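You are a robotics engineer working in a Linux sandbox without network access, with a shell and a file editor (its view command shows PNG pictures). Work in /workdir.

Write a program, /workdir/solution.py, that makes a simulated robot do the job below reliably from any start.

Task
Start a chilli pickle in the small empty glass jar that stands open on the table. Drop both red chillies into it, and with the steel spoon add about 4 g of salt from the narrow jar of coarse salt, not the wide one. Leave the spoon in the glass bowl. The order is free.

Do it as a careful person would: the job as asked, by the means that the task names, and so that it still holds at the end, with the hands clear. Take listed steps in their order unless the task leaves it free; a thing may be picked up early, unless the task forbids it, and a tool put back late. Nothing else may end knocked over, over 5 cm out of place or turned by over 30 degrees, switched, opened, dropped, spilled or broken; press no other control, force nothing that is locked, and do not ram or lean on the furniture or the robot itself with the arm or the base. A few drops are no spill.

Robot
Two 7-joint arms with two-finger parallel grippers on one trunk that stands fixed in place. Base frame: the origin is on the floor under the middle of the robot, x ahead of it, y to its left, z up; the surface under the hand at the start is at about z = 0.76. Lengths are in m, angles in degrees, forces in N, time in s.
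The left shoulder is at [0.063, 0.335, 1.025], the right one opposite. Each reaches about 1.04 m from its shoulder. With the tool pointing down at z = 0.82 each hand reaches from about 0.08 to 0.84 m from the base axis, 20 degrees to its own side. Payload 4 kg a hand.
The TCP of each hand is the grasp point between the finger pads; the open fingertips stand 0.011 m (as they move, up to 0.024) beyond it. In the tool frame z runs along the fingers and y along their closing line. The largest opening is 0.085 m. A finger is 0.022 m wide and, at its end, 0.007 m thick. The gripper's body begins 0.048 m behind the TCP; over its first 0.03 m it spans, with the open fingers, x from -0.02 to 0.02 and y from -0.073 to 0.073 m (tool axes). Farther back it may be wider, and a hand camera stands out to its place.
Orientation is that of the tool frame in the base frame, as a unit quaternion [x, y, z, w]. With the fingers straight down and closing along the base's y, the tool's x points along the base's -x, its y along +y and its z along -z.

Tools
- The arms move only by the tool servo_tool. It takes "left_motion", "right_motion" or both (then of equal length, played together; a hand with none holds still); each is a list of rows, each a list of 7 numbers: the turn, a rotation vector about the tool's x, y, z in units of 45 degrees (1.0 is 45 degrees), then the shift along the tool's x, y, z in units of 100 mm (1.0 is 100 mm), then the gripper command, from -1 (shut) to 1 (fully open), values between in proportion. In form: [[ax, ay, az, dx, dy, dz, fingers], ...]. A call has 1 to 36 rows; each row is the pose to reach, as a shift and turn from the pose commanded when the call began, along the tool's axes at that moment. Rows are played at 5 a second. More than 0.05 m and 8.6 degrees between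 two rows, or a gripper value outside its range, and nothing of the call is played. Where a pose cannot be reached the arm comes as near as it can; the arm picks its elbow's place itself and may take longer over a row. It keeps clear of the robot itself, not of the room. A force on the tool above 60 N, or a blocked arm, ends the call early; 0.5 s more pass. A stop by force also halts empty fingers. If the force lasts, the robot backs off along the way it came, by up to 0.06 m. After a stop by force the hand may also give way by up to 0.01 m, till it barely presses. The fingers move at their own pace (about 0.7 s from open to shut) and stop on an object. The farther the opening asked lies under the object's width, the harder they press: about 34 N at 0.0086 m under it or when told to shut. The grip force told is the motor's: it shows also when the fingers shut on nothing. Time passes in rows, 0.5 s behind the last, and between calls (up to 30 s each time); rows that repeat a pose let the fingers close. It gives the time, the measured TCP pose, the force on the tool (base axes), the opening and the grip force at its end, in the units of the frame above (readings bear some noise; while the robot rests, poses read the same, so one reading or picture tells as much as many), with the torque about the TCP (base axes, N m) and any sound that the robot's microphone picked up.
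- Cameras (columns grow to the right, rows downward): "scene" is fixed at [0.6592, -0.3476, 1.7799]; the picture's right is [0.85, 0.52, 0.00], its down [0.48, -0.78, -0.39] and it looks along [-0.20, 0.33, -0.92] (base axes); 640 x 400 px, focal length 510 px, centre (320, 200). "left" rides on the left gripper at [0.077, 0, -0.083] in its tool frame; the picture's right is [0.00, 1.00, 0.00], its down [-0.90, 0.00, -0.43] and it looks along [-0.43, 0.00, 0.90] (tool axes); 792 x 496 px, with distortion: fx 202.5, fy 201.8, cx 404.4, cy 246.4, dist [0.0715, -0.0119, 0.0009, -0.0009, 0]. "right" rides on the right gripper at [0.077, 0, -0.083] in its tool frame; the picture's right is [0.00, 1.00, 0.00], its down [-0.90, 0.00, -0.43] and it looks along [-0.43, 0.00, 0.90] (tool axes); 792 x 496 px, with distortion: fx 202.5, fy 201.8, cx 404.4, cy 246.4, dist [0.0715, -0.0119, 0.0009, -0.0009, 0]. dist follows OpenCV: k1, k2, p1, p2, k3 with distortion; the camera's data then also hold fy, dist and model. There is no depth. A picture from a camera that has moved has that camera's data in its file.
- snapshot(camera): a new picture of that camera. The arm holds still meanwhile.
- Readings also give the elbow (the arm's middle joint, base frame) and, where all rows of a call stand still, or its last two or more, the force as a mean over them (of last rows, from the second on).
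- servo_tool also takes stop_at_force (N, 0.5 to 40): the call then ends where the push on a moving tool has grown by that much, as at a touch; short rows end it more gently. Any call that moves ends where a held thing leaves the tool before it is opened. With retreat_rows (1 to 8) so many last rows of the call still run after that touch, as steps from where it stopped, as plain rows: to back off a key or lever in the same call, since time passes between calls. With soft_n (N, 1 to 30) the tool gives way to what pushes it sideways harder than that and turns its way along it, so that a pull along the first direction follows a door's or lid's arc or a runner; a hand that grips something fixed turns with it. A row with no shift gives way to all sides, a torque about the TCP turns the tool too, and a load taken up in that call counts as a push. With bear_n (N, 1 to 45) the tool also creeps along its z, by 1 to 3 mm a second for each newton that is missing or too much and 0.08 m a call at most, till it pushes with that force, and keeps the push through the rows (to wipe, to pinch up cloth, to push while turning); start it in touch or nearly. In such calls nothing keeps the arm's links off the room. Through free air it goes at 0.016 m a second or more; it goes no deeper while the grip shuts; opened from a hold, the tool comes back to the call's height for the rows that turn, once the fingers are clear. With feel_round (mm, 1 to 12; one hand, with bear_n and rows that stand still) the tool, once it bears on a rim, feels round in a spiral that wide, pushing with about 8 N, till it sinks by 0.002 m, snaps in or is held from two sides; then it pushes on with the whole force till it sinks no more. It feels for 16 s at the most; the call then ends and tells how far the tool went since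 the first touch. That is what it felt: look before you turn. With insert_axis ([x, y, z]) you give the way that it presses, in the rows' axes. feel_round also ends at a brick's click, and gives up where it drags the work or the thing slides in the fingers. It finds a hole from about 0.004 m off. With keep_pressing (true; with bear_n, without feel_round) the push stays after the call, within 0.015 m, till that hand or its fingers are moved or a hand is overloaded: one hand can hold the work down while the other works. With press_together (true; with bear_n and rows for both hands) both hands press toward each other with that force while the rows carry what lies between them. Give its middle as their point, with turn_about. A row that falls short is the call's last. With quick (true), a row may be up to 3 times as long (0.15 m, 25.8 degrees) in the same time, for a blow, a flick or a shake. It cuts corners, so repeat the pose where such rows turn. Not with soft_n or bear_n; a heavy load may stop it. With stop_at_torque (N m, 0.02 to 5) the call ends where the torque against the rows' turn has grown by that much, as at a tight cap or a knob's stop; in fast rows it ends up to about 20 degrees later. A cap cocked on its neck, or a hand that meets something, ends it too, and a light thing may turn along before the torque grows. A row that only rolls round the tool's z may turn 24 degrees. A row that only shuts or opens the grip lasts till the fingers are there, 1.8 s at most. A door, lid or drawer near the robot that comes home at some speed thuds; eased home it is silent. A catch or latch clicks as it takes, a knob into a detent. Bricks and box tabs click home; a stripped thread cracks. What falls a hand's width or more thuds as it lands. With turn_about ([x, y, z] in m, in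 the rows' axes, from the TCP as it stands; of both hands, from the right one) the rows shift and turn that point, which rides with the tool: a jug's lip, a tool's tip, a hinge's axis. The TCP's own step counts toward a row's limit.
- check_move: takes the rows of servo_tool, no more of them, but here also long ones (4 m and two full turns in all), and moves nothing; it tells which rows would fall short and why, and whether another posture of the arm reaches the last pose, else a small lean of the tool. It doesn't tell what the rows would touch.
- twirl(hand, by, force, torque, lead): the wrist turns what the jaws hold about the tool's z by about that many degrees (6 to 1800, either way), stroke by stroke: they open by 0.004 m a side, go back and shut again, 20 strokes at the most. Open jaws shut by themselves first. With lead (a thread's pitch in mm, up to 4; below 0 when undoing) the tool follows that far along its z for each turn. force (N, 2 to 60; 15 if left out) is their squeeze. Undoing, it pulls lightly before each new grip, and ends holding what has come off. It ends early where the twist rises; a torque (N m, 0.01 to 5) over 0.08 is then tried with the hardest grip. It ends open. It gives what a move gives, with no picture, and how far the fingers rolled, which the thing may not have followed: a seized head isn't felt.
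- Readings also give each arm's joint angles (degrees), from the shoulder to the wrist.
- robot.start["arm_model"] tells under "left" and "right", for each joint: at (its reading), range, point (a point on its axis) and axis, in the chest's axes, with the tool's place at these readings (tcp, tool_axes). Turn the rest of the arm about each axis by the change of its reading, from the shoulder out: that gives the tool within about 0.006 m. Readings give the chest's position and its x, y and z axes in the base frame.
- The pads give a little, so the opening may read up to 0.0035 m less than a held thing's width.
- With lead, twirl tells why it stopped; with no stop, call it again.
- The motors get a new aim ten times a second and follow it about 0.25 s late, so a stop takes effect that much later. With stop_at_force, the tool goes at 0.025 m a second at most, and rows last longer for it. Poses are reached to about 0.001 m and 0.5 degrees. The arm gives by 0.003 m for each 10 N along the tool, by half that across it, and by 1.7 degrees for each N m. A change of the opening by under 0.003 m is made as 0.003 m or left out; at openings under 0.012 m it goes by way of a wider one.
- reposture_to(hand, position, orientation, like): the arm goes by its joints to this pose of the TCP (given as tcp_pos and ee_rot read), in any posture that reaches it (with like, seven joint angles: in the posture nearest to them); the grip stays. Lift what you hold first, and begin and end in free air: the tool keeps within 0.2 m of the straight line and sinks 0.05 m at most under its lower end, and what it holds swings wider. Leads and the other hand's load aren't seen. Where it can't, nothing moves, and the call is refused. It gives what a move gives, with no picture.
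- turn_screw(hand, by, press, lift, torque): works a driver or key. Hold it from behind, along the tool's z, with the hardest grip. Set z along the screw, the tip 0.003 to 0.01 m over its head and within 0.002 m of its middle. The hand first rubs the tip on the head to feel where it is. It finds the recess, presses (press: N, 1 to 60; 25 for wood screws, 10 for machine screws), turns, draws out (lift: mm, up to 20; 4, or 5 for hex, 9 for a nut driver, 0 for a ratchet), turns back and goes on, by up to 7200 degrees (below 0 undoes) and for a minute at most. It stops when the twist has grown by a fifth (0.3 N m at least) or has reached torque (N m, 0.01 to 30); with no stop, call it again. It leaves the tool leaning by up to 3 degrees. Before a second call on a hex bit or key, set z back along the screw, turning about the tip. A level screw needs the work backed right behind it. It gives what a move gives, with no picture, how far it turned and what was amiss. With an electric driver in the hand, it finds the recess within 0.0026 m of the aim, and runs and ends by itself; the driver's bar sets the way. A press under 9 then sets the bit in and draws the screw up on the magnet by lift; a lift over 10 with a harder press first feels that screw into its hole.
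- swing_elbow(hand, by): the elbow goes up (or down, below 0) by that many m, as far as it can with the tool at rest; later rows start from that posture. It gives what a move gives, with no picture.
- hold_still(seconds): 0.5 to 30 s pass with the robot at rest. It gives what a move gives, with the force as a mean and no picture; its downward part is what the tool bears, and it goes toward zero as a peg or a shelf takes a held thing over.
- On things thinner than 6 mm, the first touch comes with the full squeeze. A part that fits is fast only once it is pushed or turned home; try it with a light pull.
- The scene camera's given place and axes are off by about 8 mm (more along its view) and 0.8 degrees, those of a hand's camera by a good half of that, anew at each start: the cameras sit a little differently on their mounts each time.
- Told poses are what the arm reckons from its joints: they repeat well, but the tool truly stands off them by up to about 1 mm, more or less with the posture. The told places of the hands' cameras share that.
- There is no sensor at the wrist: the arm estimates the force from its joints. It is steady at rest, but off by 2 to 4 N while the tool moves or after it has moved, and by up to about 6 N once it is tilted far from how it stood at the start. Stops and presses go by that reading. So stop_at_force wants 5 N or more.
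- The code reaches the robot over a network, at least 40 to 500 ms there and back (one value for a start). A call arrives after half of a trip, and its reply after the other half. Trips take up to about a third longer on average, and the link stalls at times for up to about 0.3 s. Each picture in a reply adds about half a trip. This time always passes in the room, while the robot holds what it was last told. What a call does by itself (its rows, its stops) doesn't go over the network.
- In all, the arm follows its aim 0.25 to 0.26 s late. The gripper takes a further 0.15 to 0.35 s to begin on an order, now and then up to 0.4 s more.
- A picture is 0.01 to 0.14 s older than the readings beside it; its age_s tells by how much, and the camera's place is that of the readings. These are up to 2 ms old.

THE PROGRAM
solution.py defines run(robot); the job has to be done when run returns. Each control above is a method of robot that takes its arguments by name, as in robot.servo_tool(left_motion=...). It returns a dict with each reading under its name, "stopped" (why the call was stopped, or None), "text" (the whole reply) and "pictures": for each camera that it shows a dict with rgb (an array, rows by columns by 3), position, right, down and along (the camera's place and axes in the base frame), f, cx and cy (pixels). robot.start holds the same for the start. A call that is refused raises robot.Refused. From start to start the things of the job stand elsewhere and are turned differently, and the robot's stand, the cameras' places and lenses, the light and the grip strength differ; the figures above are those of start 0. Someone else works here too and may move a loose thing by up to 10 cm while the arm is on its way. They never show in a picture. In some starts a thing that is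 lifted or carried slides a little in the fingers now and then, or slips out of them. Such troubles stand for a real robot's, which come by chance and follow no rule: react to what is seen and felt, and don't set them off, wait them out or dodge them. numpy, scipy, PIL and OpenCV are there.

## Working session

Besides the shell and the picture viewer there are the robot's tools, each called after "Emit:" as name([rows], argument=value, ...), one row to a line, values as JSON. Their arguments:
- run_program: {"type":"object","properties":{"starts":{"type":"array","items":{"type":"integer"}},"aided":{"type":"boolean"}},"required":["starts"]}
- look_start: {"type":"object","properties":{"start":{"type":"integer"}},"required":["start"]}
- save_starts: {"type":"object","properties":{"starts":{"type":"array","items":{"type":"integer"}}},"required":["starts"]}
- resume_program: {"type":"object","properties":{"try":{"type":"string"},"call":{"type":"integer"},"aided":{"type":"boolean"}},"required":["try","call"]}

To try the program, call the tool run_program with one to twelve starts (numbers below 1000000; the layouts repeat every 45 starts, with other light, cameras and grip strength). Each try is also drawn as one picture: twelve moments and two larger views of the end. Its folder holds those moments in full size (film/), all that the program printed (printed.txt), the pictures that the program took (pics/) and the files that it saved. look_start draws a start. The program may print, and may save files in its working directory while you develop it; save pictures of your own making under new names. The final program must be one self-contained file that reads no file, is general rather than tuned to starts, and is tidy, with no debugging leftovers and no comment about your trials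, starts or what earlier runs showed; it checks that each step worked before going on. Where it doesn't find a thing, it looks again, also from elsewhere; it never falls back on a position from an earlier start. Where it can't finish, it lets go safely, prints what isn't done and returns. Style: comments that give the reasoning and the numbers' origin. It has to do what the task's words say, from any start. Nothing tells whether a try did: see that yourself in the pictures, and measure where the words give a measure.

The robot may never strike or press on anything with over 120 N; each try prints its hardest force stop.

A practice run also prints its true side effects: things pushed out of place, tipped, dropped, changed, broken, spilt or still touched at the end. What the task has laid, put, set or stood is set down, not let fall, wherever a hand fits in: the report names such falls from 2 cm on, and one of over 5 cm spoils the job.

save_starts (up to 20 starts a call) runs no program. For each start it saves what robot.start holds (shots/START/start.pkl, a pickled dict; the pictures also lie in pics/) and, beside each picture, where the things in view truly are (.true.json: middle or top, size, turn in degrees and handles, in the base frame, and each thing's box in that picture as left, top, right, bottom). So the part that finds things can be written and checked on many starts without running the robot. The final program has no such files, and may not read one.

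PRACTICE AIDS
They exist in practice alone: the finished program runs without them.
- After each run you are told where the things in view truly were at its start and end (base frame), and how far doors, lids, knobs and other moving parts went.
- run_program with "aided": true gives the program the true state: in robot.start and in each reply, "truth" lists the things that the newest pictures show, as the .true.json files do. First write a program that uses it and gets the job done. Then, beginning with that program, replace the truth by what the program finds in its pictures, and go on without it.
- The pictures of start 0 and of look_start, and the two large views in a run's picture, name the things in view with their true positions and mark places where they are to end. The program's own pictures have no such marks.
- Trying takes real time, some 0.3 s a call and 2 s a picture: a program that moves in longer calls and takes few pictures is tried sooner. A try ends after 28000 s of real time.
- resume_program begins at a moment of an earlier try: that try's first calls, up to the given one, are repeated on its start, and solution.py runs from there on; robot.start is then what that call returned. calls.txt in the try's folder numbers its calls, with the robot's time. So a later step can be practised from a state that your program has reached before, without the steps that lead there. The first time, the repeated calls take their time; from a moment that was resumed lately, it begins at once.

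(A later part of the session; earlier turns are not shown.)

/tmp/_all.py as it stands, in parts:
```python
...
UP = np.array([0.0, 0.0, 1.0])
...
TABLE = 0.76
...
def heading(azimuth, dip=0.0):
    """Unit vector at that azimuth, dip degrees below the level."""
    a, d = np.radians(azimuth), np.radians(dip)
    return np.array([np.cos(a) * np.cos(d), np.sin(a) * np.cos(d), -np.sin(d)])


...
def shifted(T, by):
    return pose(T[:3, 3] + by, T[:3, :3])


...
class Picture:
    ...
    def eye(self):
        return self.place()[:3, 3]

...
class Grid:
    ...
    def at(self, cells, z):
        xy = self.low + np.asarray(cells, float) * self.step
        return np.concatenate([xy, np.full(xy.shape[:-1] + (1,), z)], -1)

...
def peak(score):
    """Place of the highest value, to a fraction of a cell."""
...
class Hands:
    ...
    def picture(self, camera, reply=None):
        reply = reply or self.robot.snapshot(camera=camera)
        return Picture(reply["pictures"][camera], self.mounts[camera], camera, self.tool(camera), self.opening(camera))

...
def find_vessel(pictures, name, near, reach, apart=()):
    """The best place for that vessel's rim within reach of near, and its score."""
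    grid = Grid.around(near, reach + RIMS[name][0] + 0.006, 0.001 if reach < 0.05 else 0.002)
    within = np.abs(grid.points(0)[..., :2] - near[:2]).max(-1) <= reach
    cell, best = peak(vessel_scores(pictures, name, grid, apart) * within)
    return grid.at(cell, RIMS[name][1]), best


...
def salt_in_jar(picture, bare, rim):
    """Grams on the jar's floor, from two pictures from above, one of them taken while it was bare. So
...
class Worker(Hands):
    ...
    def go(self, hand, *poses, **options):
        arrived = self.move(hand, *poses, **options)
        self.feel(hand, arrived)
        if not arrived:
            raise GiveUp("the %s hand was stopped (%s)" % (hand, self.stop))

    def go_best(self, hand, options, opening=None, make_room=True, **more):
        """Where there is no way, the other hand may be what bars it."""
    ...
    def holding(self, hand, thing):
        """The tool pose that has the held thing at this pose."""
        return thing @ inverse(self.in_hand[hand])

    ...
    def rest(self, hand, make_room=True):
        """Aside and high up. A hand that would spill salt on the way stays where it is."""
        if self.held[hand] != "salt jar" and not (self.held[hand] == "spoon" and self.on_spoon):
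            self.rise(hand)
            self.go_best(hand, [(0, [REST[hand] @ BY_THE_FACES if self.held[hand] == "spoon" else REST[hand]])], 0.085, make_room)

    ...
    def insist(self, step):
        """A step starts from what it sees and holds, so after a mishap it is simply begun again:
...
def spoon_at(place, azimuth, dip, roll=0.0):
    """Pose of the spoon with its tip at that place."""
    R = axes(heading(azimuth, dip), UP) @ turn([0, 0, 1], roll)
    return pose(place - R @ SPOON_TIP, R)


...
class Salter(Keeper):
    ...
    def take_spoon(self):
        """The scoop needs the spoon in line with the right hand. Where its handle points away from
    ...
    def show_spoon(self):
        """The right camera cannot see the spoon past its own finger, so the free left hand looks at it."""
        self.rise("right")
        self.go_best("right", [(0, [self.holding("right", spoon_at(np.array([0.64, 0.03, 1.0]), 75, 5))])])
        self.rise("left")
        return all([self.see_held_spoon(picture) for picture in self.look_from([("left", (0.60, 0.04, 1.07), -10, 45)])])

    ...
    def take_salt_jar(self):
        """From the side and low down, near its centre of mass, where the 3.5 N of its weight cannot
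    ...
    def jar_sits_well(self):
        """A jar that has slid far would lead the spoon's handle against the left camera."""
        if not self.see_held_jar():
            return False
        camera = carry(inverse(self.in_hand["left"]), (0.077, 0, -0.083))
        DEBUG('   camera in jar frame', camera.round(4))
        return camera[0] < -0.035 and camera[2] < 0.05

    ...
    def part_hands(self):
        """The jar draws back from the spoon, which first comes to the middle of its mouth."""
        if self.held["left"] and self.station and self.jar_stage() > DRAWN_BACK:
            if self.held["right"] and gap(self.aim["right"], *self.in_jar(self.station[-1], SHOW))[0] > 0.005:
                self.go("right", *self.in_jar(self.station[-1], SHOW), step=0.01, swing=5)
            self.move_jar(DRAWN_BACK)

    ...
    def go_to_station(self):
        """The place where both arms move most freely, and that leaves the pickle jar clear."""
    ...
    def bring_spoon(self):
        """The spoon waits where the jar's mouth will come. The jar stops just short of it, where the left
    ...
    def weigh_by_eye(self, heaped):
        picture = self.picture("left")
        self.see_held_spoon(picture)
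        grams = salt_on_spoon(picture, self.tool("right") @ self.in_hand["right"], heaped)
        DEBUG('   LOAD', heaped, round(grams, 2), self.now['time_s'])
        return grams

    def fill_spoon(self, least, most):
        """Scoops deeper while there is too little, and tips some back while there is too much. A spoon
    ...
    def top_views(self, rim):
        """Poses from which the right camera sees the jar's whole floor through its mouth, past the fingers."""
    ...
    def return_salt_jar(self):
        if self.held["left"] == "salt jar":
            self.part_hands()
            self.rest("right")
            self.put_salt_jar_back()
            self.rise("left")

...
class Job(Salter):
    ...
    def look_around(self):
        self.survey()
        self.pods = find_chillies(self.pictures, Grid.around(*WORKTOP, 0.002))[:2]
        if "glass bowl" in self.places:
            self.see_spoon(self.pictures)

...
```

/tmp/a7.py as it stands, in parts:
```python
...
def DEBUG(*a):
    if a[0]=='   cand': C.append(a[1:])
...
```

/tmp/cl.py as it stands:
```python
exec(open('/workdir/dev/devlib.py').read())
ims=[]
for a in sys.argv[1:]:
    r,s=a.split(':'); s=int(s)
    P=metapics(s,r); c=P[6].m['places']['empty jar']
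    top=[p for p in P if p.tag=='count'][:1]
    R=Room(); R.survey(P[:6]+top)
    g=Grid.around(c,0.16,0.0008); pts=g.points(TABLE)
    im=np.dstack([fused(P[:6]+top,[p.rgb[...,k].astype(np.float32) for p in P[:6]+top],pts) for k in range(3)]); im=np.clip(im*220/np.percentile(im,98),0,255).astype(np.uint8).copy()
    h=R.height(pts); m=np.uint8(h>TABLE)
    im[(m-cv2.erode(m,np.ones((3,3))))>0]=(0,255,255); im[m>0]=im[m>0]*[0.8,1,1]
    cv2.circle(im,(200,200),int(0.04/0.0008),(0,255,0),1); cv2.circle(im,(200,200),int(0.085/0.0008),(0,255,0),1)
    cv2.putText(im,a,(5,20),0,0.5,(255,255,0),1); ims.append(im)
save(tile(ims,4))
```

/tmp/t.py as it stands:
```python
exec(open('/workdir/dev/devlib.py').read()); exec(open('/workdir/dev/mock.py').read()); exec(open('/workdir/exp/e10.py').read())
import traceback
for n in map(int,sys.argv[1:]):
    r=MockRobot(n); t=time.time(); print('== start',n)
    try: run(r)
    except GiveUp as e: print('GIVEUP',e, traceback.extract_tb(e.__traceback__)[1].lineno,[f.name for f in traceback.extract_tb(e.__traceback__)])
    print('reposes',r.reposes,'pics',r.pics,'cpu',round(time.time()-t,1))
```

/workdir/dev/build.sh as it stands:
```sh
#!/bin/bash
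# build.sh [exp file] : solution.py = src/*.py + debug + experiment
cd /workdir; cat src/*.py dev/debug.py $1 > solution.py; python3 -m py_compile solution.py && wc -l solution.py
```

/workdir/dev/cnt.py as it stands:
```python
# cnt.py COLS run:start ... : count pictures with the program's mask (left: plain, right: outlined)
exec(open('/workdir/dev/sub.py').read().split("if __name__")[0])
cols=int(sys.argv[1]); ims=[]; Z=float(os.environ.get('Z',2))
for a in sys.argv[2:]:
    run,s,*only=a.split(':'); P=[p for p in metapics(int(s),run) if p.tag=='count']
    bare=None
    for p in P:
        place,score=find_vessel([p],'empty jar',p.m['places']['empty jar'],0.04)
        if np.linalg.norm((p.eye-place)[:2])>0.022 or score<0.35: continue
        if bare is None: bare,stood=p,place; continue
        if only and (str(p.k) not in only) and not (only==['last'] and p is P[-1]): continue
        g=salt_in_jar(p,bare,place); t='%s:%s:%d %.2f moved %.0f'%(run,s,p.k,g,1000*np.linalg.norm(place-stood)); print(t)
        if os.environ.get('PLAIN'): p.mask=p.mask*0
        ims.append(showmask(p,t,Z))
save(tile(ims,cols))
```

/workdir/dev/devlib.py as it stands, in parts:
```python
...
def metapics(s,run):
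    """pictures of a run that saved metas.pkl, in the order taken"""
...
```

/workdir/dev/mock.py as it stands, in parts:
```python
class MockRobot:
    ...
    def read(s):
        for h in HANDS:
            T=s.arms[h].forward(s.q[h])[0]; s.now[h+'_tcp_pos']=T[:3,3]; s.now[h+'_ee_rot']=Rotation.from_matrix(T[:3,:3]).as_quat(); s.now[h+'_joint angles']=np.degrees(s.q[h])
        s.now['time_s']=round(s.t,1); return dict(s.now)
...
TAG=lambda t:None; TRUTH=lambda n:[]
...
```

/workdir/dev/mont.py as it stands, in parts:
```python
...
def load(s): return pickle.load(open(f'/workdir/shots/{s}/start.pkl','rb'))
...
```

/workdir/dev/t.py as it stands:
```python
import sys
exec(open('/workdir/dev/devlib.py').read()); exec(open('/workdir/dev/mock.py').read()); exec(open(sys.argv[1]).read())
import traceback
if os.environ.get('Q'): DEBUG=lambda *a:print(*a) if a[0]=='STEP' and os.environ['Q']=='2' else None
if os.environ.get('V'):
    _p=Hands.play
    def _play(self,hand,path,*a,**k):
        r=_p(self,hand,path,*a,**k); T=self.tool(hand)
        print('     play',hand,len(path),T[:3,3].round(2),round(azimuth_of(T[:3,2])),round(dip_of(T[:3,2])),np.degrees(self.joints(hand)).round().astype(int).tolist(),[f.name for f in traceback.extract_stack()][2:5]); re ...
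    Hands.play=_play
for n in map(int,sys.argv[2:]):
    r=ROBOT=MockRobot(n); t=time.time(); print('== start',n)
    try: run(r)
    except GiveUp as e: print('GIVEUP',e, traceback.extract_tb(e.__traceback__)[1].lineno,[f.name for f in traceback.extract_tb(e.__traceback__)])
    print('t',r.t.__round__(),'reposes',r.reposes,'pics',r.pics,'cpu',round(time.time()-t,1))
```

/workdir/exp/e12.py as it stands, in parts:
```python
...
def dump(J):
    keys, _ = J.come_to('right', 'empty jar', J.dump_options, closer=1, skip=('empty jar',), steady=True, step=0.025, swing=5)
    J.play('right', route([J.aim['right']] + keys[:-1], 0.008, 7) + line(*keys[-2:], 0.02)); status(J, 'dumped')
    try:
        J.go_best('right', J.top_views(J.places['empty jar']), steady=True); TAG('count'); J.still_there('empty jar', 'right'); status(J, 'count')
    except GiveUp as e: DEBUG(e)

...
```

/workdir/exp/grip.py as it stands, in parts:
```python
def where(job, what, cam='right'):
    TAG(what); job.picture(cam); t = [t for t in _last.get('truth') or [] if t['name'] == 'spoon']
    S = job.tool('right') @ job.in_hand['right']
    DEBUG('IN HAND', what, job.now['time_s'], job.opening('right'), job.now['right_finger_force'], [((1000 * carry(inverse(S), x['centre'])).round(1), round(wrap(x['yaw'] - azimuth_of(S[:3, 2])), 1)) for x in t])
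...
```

View /workdir/view/a.png

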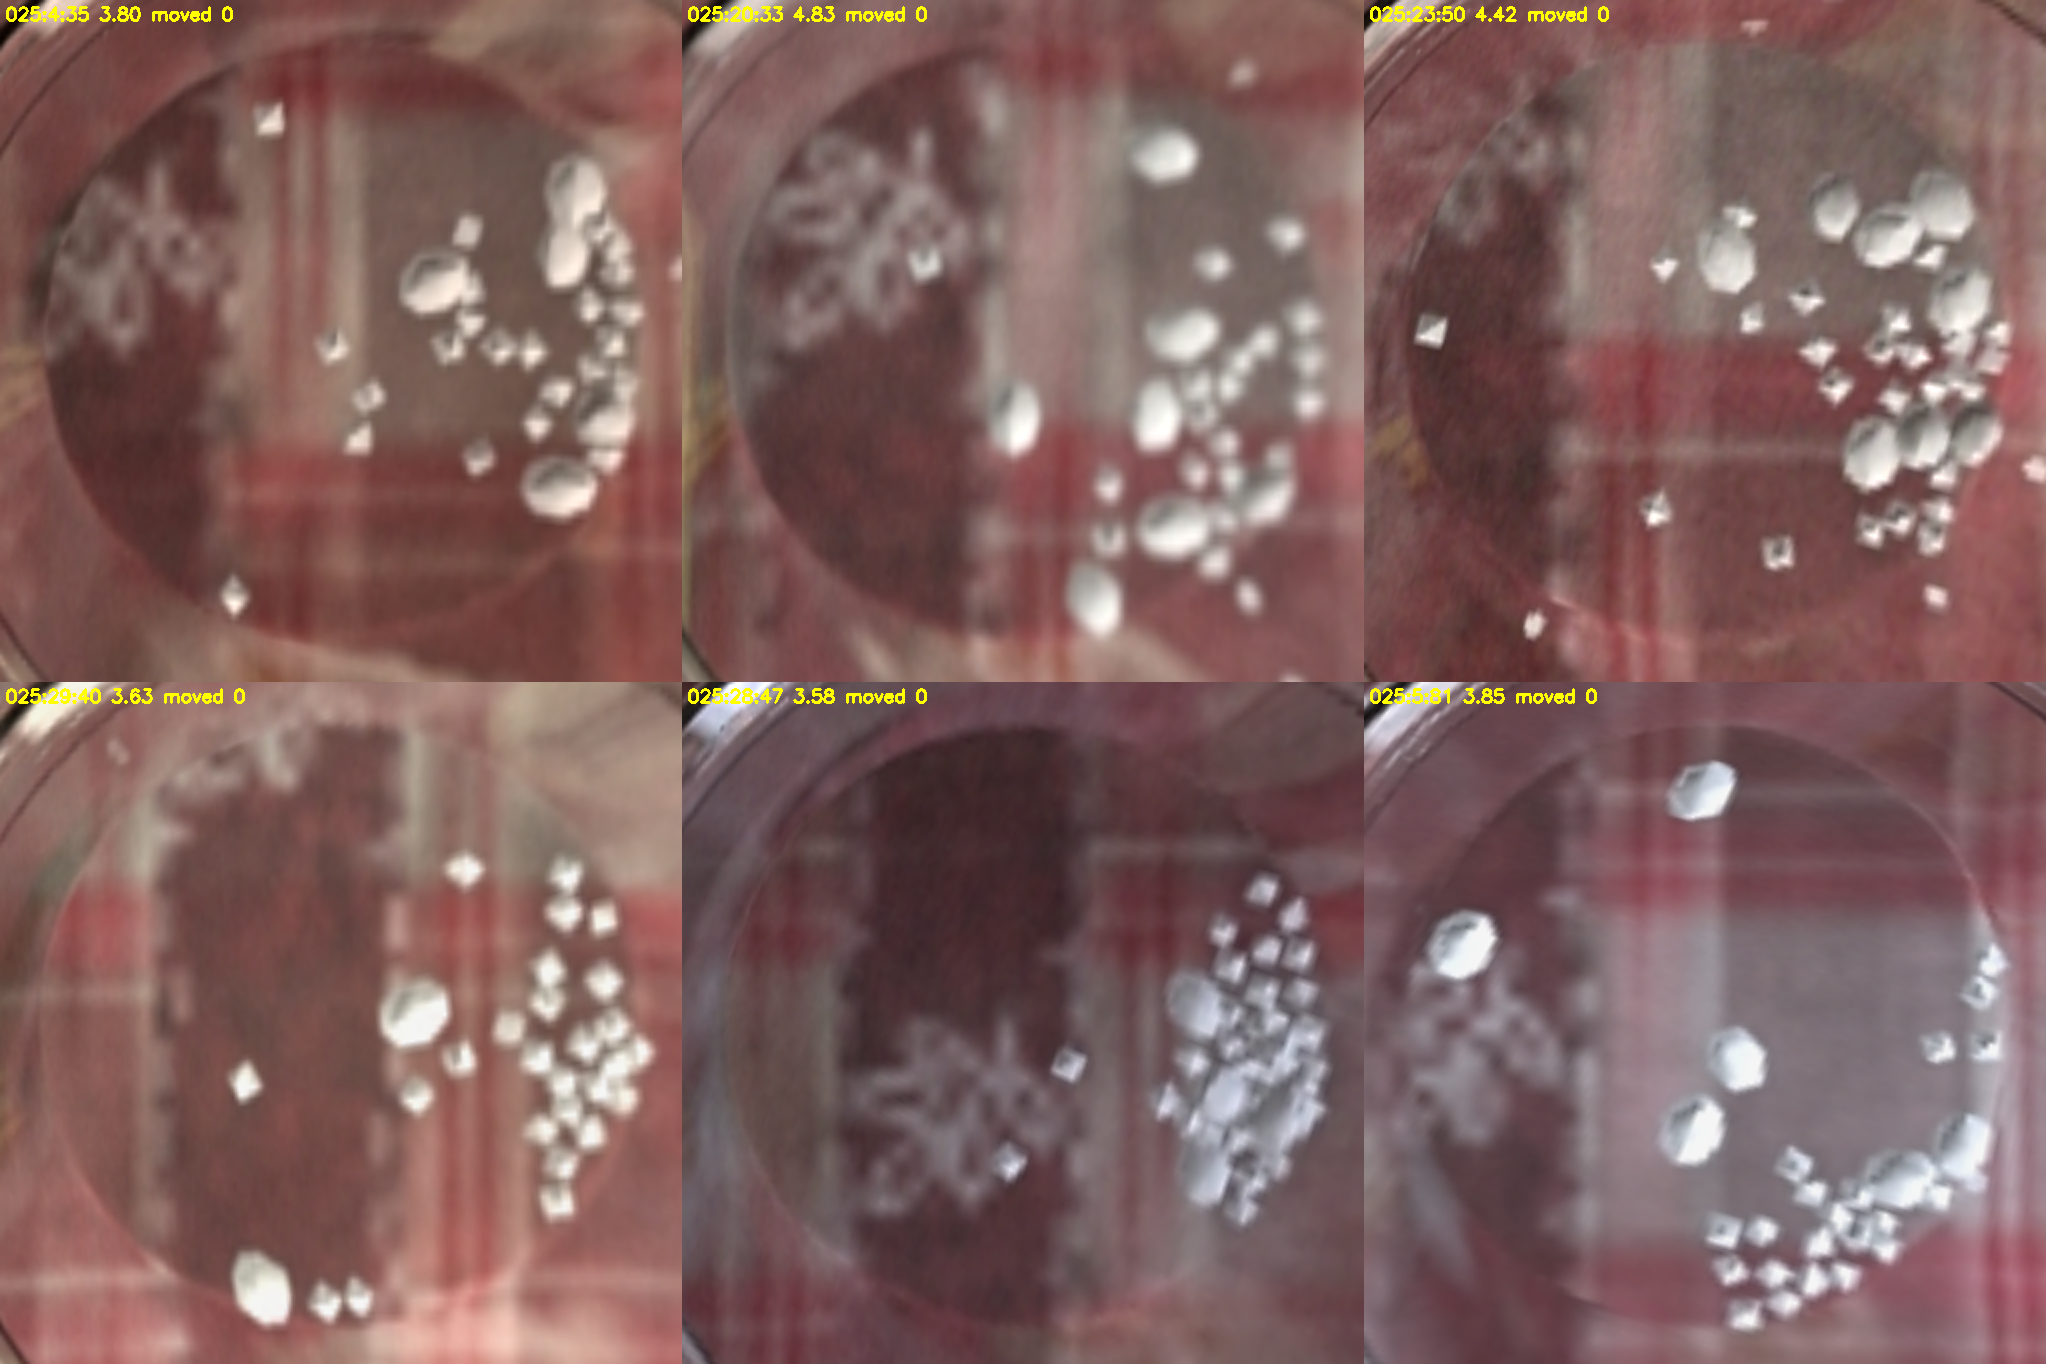

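```bash
cd /workdir
cat dev/cl.py; cat dev/sub.py; ls dev; for r in 018 019 020 021 025; do for d in runs/${r}_*; do echo $d $(grep -c "count \[" $d/log.txt) $(grep counted $d/log.txt | awk '{print $2}'); done; done
```

```text
exec(open('/workdir/dev/devlib.py').read())
DEBUG=None
C={}
for d in pickle.load(open('/workdir/dev/counts.pkl','rb')):
    p=Picture.__new__(Picture); p.__dict__.update(d); C[p.id]=p
def floorpic(p,cell=0.00015,r=0.041):
    g=Grid.around(p.place_,r,cell); px=p.project(g.points(0.768)).astype(np.float32)
    im=cv2.remap(p.rgb,px,None,cv2.INTER_LANCZOS4).astype(np.float32)[::-1,::-1]
    im=np.ascontiguousarray(np.clip(im/np.percentile(im[...,0],99.7)*245,0,255).astype(np.uint8)); cv2.putText(im,p.id,(5,20),0,0.6,(255,255,0),2); return im
LAB={'012:3:22':0.81,'012:3:29':4.53,'012:5:22':0.49,'012:7:22':0,'012:7:29':5.75,'015:11:18':4.2,'015:12:22':4.05,'015:5:36':3.9,'017:5:16':0,'018:13:18':3.39,'018:13:25':4.11,'018:14:23':3.01,'018:14:35':4.03,'018:17:18':2.77,'018:17:26':4.6,'018:19:20':3.3,'018:19:31':4.56,'019:12:22':3.42,'019:20:18':3.67,'019:21:18':2.98,'019:21:28':5.5,'019:21:35':6.5,'019:22:18':3.24,'019:22:25':5.03}
exec(open('/workdir/dev/cl.py').read())
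DEBUG=lambda *a:None
def showmask(p,text='',z=2):
    im=p.sample(p.rgb.astype(np.float32),p.points); im=np.clip(im/np.percentile(im[...,0],99.7)*245,0,255).astype(np.uint8)
    im=cv2.resize(im[30:-30,30:-30],None,fx=z,fy=z,interpolation=cv2.INTER_CUBIC); m=cv2.resize(p.mask[30:-30,30:-30],None,fx=z,fy=z,interpolation=cv2.INTER_NEAREST)
    cv2.drawContours(im,cv2.findContours(m,cv2.RETR_LIST,cv2.CHAIN_APPROX_NONE)[0],-1,(0,255,0),1); cv2.putText(im,text,(5,20),0,0.6,(255,255,0),2); return im
if __name__=='__main__':
    ims=[]
    for a,b in (('012:7:29','012:7:22'),('012:5:22','017:5:16'),('019:21:28','019:21:18'),('012:3:29','012:3:22'),('015:5:36','017:5:16'),('012:5:29','017:5:16')):
        t=time.time(); g=salt_in_jar(C[a],C[b],C[a].place_)
        print(a,round(g,2),LAB.get(a),LAB.get(b),round(time.time()-t,2))
        ims.append(showmask(C[a],'%s %.2f'%(a,g)))
    save(tile(ims,3))
bare.py
base.py
build.sh
cache_009_1.pkl
cache_009_18.pkl
cache_009_3.pkl
cache_009_4.pkl
cache_009_5.pkl
cache_009_6.pkl
cache_010_1.pkl
cache_010_4.pkl
cache_010_6.pkl
cache_010_9.pkl
cache_011_1.pkl
cache_011_4.pkl
cache_011_6.pkl
cache_011_9.pkl
cache_012_3.pkl
cache_012_5.pkl
cache_012_7.pkl
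cache_012_8.pkl
cache_counts.py
cache_loads.py
cam.py
cl.py
cnt.py
counts.pkl
counts.py
crop.py
debug.py
devlib.py
ed.py
exp1.py
kin.py
lib0.py
loads.pkl
loads.py
mock.py
mont.py
mount2.pkl
mt.sh
pairs.pkl
sl.py
sp2.py
speckset.py
spoons.pkl
sub.py
t.py
truth.py
runs/018_start13 2 load load
runs/018_start14 3 load load
runs/018_start17 3 load load
runs/018_start19 2 load load
runs/019_start12 1 load
runs/019_start20 1 load
runs/019_start21 15 load load load load load load load load load load load load load load load
runs/019_start22 2 load load
runs/020_start23 2 4.03
runs/020_start24 3 2.50 3.59
runs/020_start26 3 3.12 3.67
runs/020_start27 4 2.89 3.52 3.58
runs/021_start0 2 4.13
runs/021_start18 0
runs/021_start21 3 3.47 4.63
runs/021_start28 5 3.02 3.40 3.52 3.89
runs/021_start29 3 4.53
runs/021_start4 4 3.52 9.11
runs/021_start47 2 4.05
runs/021_start6 4 3.00 4.30
runs/025_start18 0
runs/025_start20 2 4.83
runs/025_start21 2 3.78
runs/025_start23 2 4.42
runs/025_start28 4 2.44 3.37 3.58
runs/025_start29 3 3.56 3.63
runs/025_start4 2 3.80
runs/025_start5 3 3.85
```

```bash
cd /workdir && cat > dev/pairs2.py <<'E'
exec(open('/workdir/dev/devlib.py').read()); DEBUG=lambda *a:None
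import re
out=pickle.load(open('/workdir/dev/pairs2.pkl','rb')) if os.path.exists('/workdir/dev/pairs2.pkl') else {}
for run in sys.argv[1:]:
  for d in sorted(glob.glob(f'/workdir/runs/{run}_start*')):
    s=int(d.split('start')[-1]); bare=None
    for p in [p for p in metapics(s,run) if p.tag=='count']:
        place,score=find_vessel([p],'empty jar',p.m['places']['empty jar'],0.04)
        if np.linalg.norm((p.eye-place)[:2])>0.022 or score<0.35: continue
        if bare is None: bare,stood=p,place; continue
        k='%s:%d:%d'%(run,s,p.k); out[k]=(p.__dict__,bare.__dict__,place,stood); print(k,round(salt_in_jar(p,bare,place),2),round(1000*np.linalg.norm(place-stood)),round(p.eye[2],3))
pickle.dump(out,open('/workdir/dev/pairs2.pkl','wb'))
E
python3 dev/pairs2.py 020 021 025; PLAIN=1 Z=2 python3 dev/cnt.py 3 021:0:last 021:21 021:29:last 021:47:last 025:21:last
```

```text
020:23:28 4.5 10 1.001
020:24:20 2.92 0 1.0
020:24:30 4.22 0 1.0
020:26:20 3.36 0 0.999
020:26:34 4.04 0 0.999
020:27:20 3.22 0 1.0
020:27:34 3.86 0 0.999
020:27:56 3.94 0 0.999
021:0:27 4.13 0 1.0
021:21:20 3.47 0 1.001
021:21:28 4.63 0 1.001
021:28:26 3.02 0 1.0
021:28:38 3.4 0 0.999
021:28:61 3.52 0 1.0
021:28:68 3.89 0 1.0
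021:29:21 4.53 15 0.999
021:4:23 3.52 18 1.0
021:4:32 9.11 59 1.001
021:47:20 4.05 12 1.0
021:6:21 3.0 17 1.0
021:6:32 4.3 74 1.001
025:20:33 4.83 0 0.999
025:21:27 3.78 0 1.0
025:23:50 4.42 0 1.001
025:28:31 2.44 0 1.001
025:28:40 3.37 0 1.001
025:28:47 3.58 0 1.0
025:29:33 3.56 0 0.999
025:29:40 3.63 0 0.999
025:4:35 3.8 0 1.0
025:5:81 3.85 0 0.998
021:0:27 4.13 moved 0
021:21:20 3.47 moved 0
021:21:28 4.63 moved 0
021:29:21 4.53 moved 15
021:47:20 4.05 moved 12
025:21:27 3.78 moved 0
```

View /workdir/view/a.png

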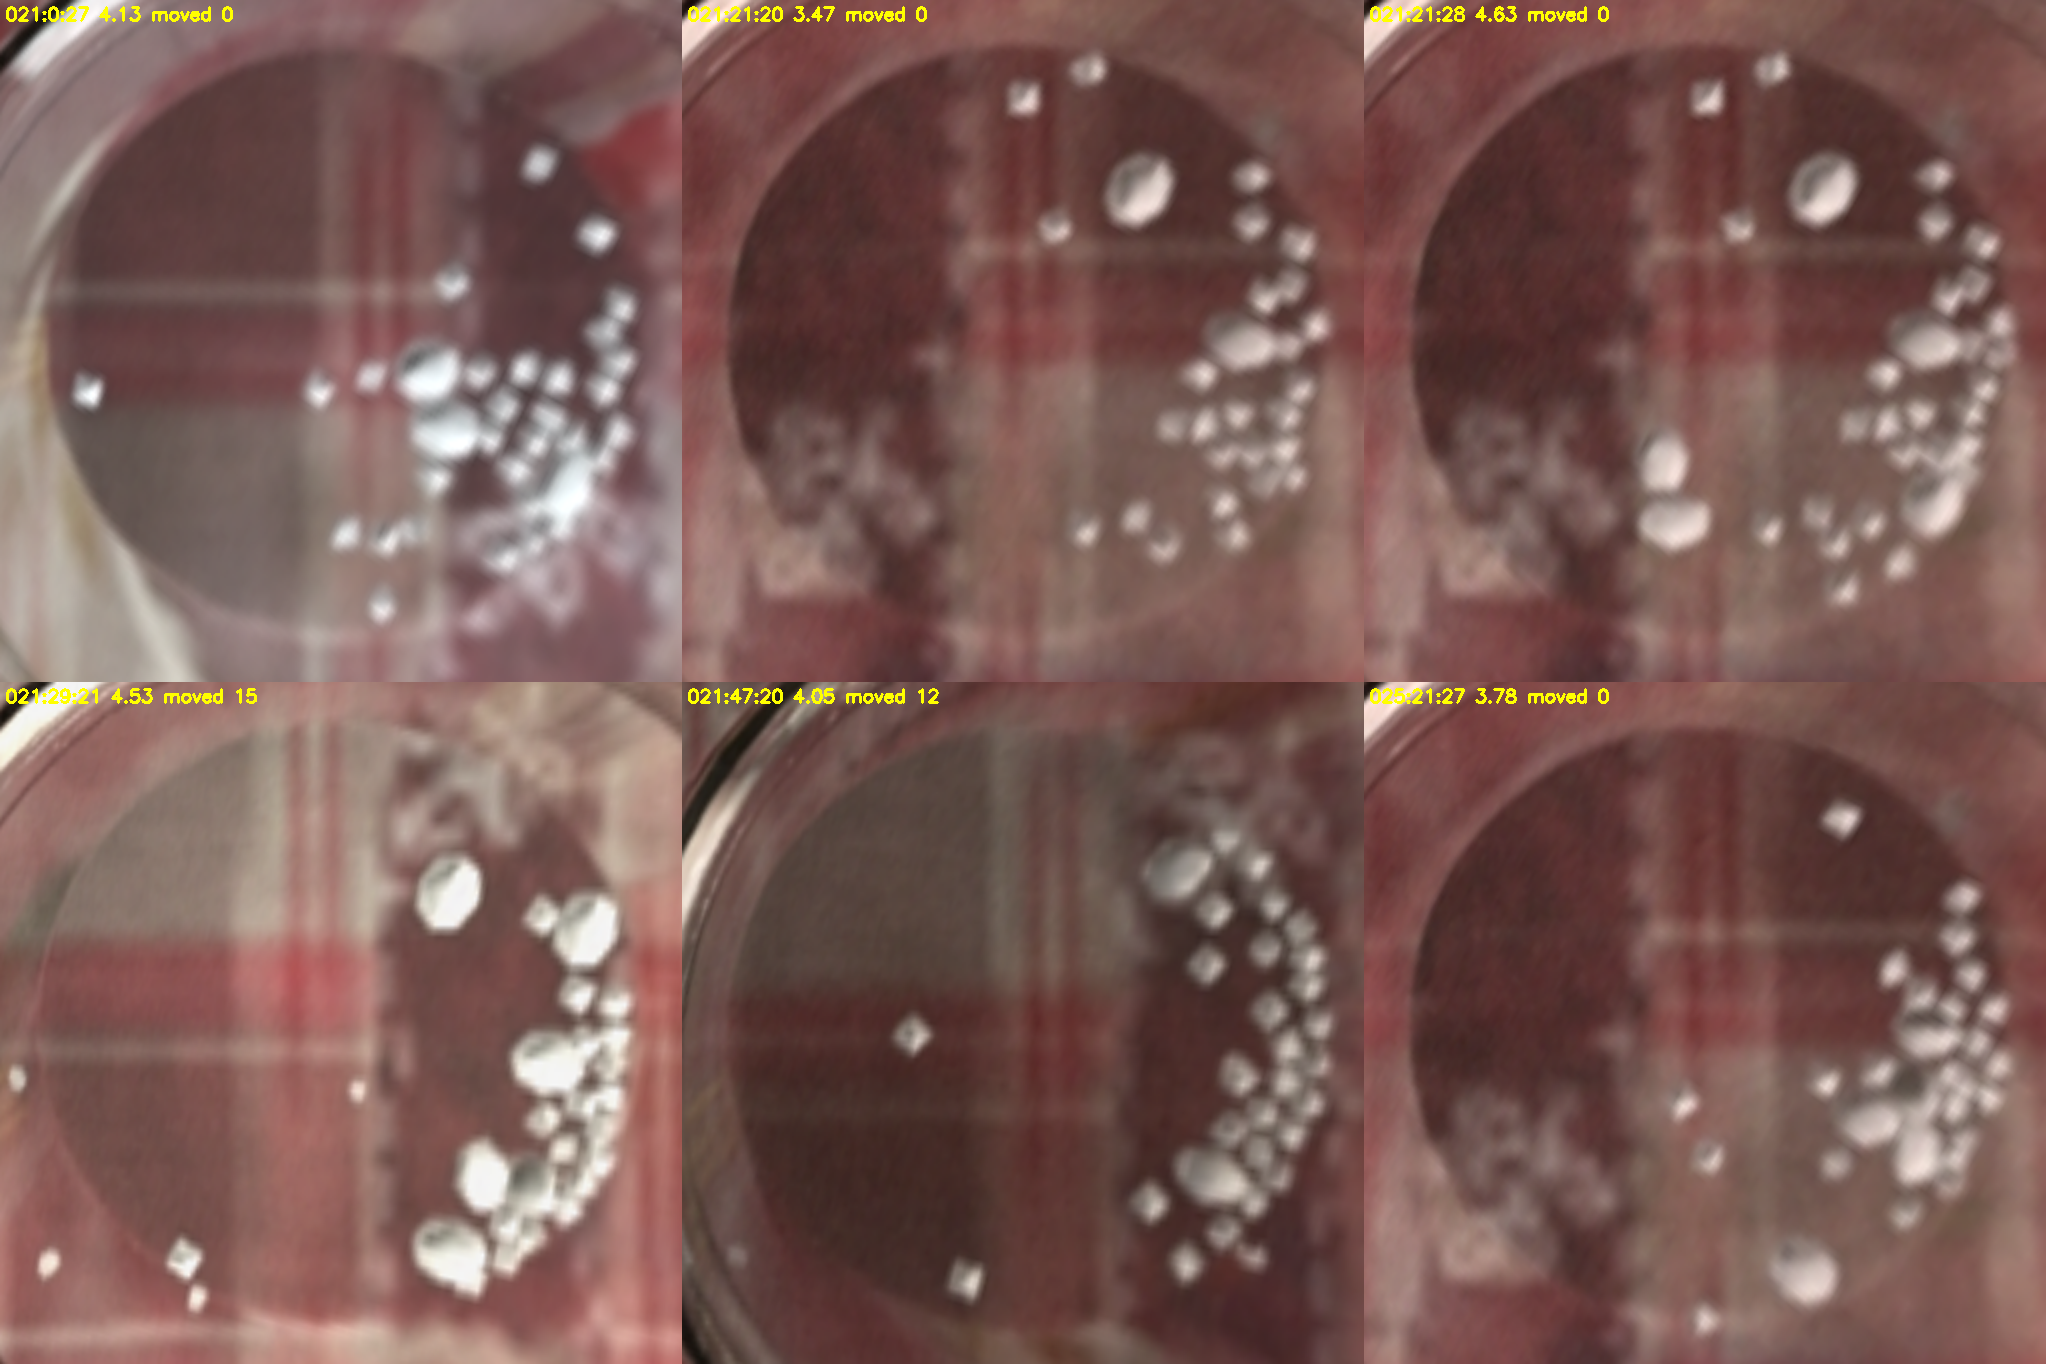

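```bash
cd /workdir
cat > exp/spill.py <<'E'

def run(robot):
    job = Job(robot); self = job
    job.look_around()
    def prepare():
        if not self.held["right"]:
            self.return_salt_jar(); self.take_spoon(); self.show_spoon()
        if not self.held["left"]:
            self.rest("right"); self.take_salt_jar()
        self.jar_sits_well()
        if not self.station: self.go_to_station()
    points = self.room.grid.points(TABLE)
    free = self.room.cloth.copy()
    for x, y, radius, _ in [*self.room.glass.values(), *[(*pod[:2, 3], 0.05, 0) for pod in self.pods]]:
        free &= np.hypot(points[..., 0] - x, points[..., 1] - y) > radius
    spots = []
    def spill():
        prepare(); self.bring_spoon(); self.fill_spoon(3.5, 6.5); self.part_hands()
        room = np.minimum(ndimage.distance_transform_edt(free) * self.room.grid.step, 0.07)
        options = []; where = []
        merit = room - 0.05 * np.hypot(points[..., 0] - 0.6, points[..., 1] + 0.05)
        for _ in range(14):
            cell, m = peak(merit); spot = self.room.grid.at(cell, TABLE)
            merit[np.linalg.norm((points - spot)[..., :2], axis=-1) < 0.04] = -1
            for az in range(0, 121, 20):
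                side = heading(az + 90)
                keys = [spoon_at(spot + 0.2 * UP, az, 0), spoon_at(spot + 0.1 * UP, az, 8), spoon_at(spot + 0.016 * UP + 0.01 * side, az, 22),
                        spoon_at(spot + 0.016 * UP + 0.01 * side, az, 25, -30), spoon_at(spot + 0.018 * UP - 0.015 * side, az, 28, -60),
                        spoon_at(spot + 0.02 * UP - 0.03 * side, az, 35, -85), spoon_at(spot + 0.15 * UP - 0.03 * side, az, 35, -85), spoon_at(spot + 0.2 * UP, az, 10, 0)]
                options.append((-m * 600 + 40, [self.holding("right", k) for k in keys])); where.append(spot)
        i = self.go_best("right", options, steady=True, step=0.025, swing=5, make_room=False)
        spot = where[i]; spots.append(spot); DEBUG('SPOT', spot.round(3), i % 7)
        self.go("right", *options[i][1][1:], step=0.02, swing=5)
        self.on_spoon = 0.0
        free[np.linalg.norm((points - spot)[..., :2], axis=-1) < 0.06] = False
        views = self.top_views(spot)
        for low in (0.06, 0):
            try:
                self.go_best("right", [(p, [shifted(k[0], -low * UP)]) for p, k in views], make_room=False)
                TAG('spill'); self.places['spot'] = spot; self.picture("right"); del self.places['spot']
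            except GiveUp as e: DEBUG('no view', e)
    for _ in range(2):
        job.insist(spill)
    self.bring_spoon(); self.weigh_by_eye(False)
E
Q=1 python3 dev/t.py exp/spill.py 0 1 2 3 6 7 9 10 2>&1 | cut -c1-200
```

```text
== start 0
t 250 reposes 0 pics 37 cpu 6.2
== start 1
   MOCK short right 0.12118344856378006 [   0.   41.   -8.  101. -128.   22. -174.]
t 270 reposes 1 pics 36 cpu 6.6
== start 2
t 264 reposes 0 pics 37 cpu 6.2
== start 3
t 247 reposes 0 pics 37 cpu 6.9
== start 6
t 257 reposes 0 pics 37 cpu 7.0
== start 7
t 253 reposes 0 pics 37 cpu 6.9
== start 9
t 260 reposes 0 pics 37 cpu 6.9
== start 10
t 254 reposes 0 pics 37 cpu 5.9
```

```bash
cd /workdir && dev/build.sh exp/spill.py
```

```text
2285 solution.py
```

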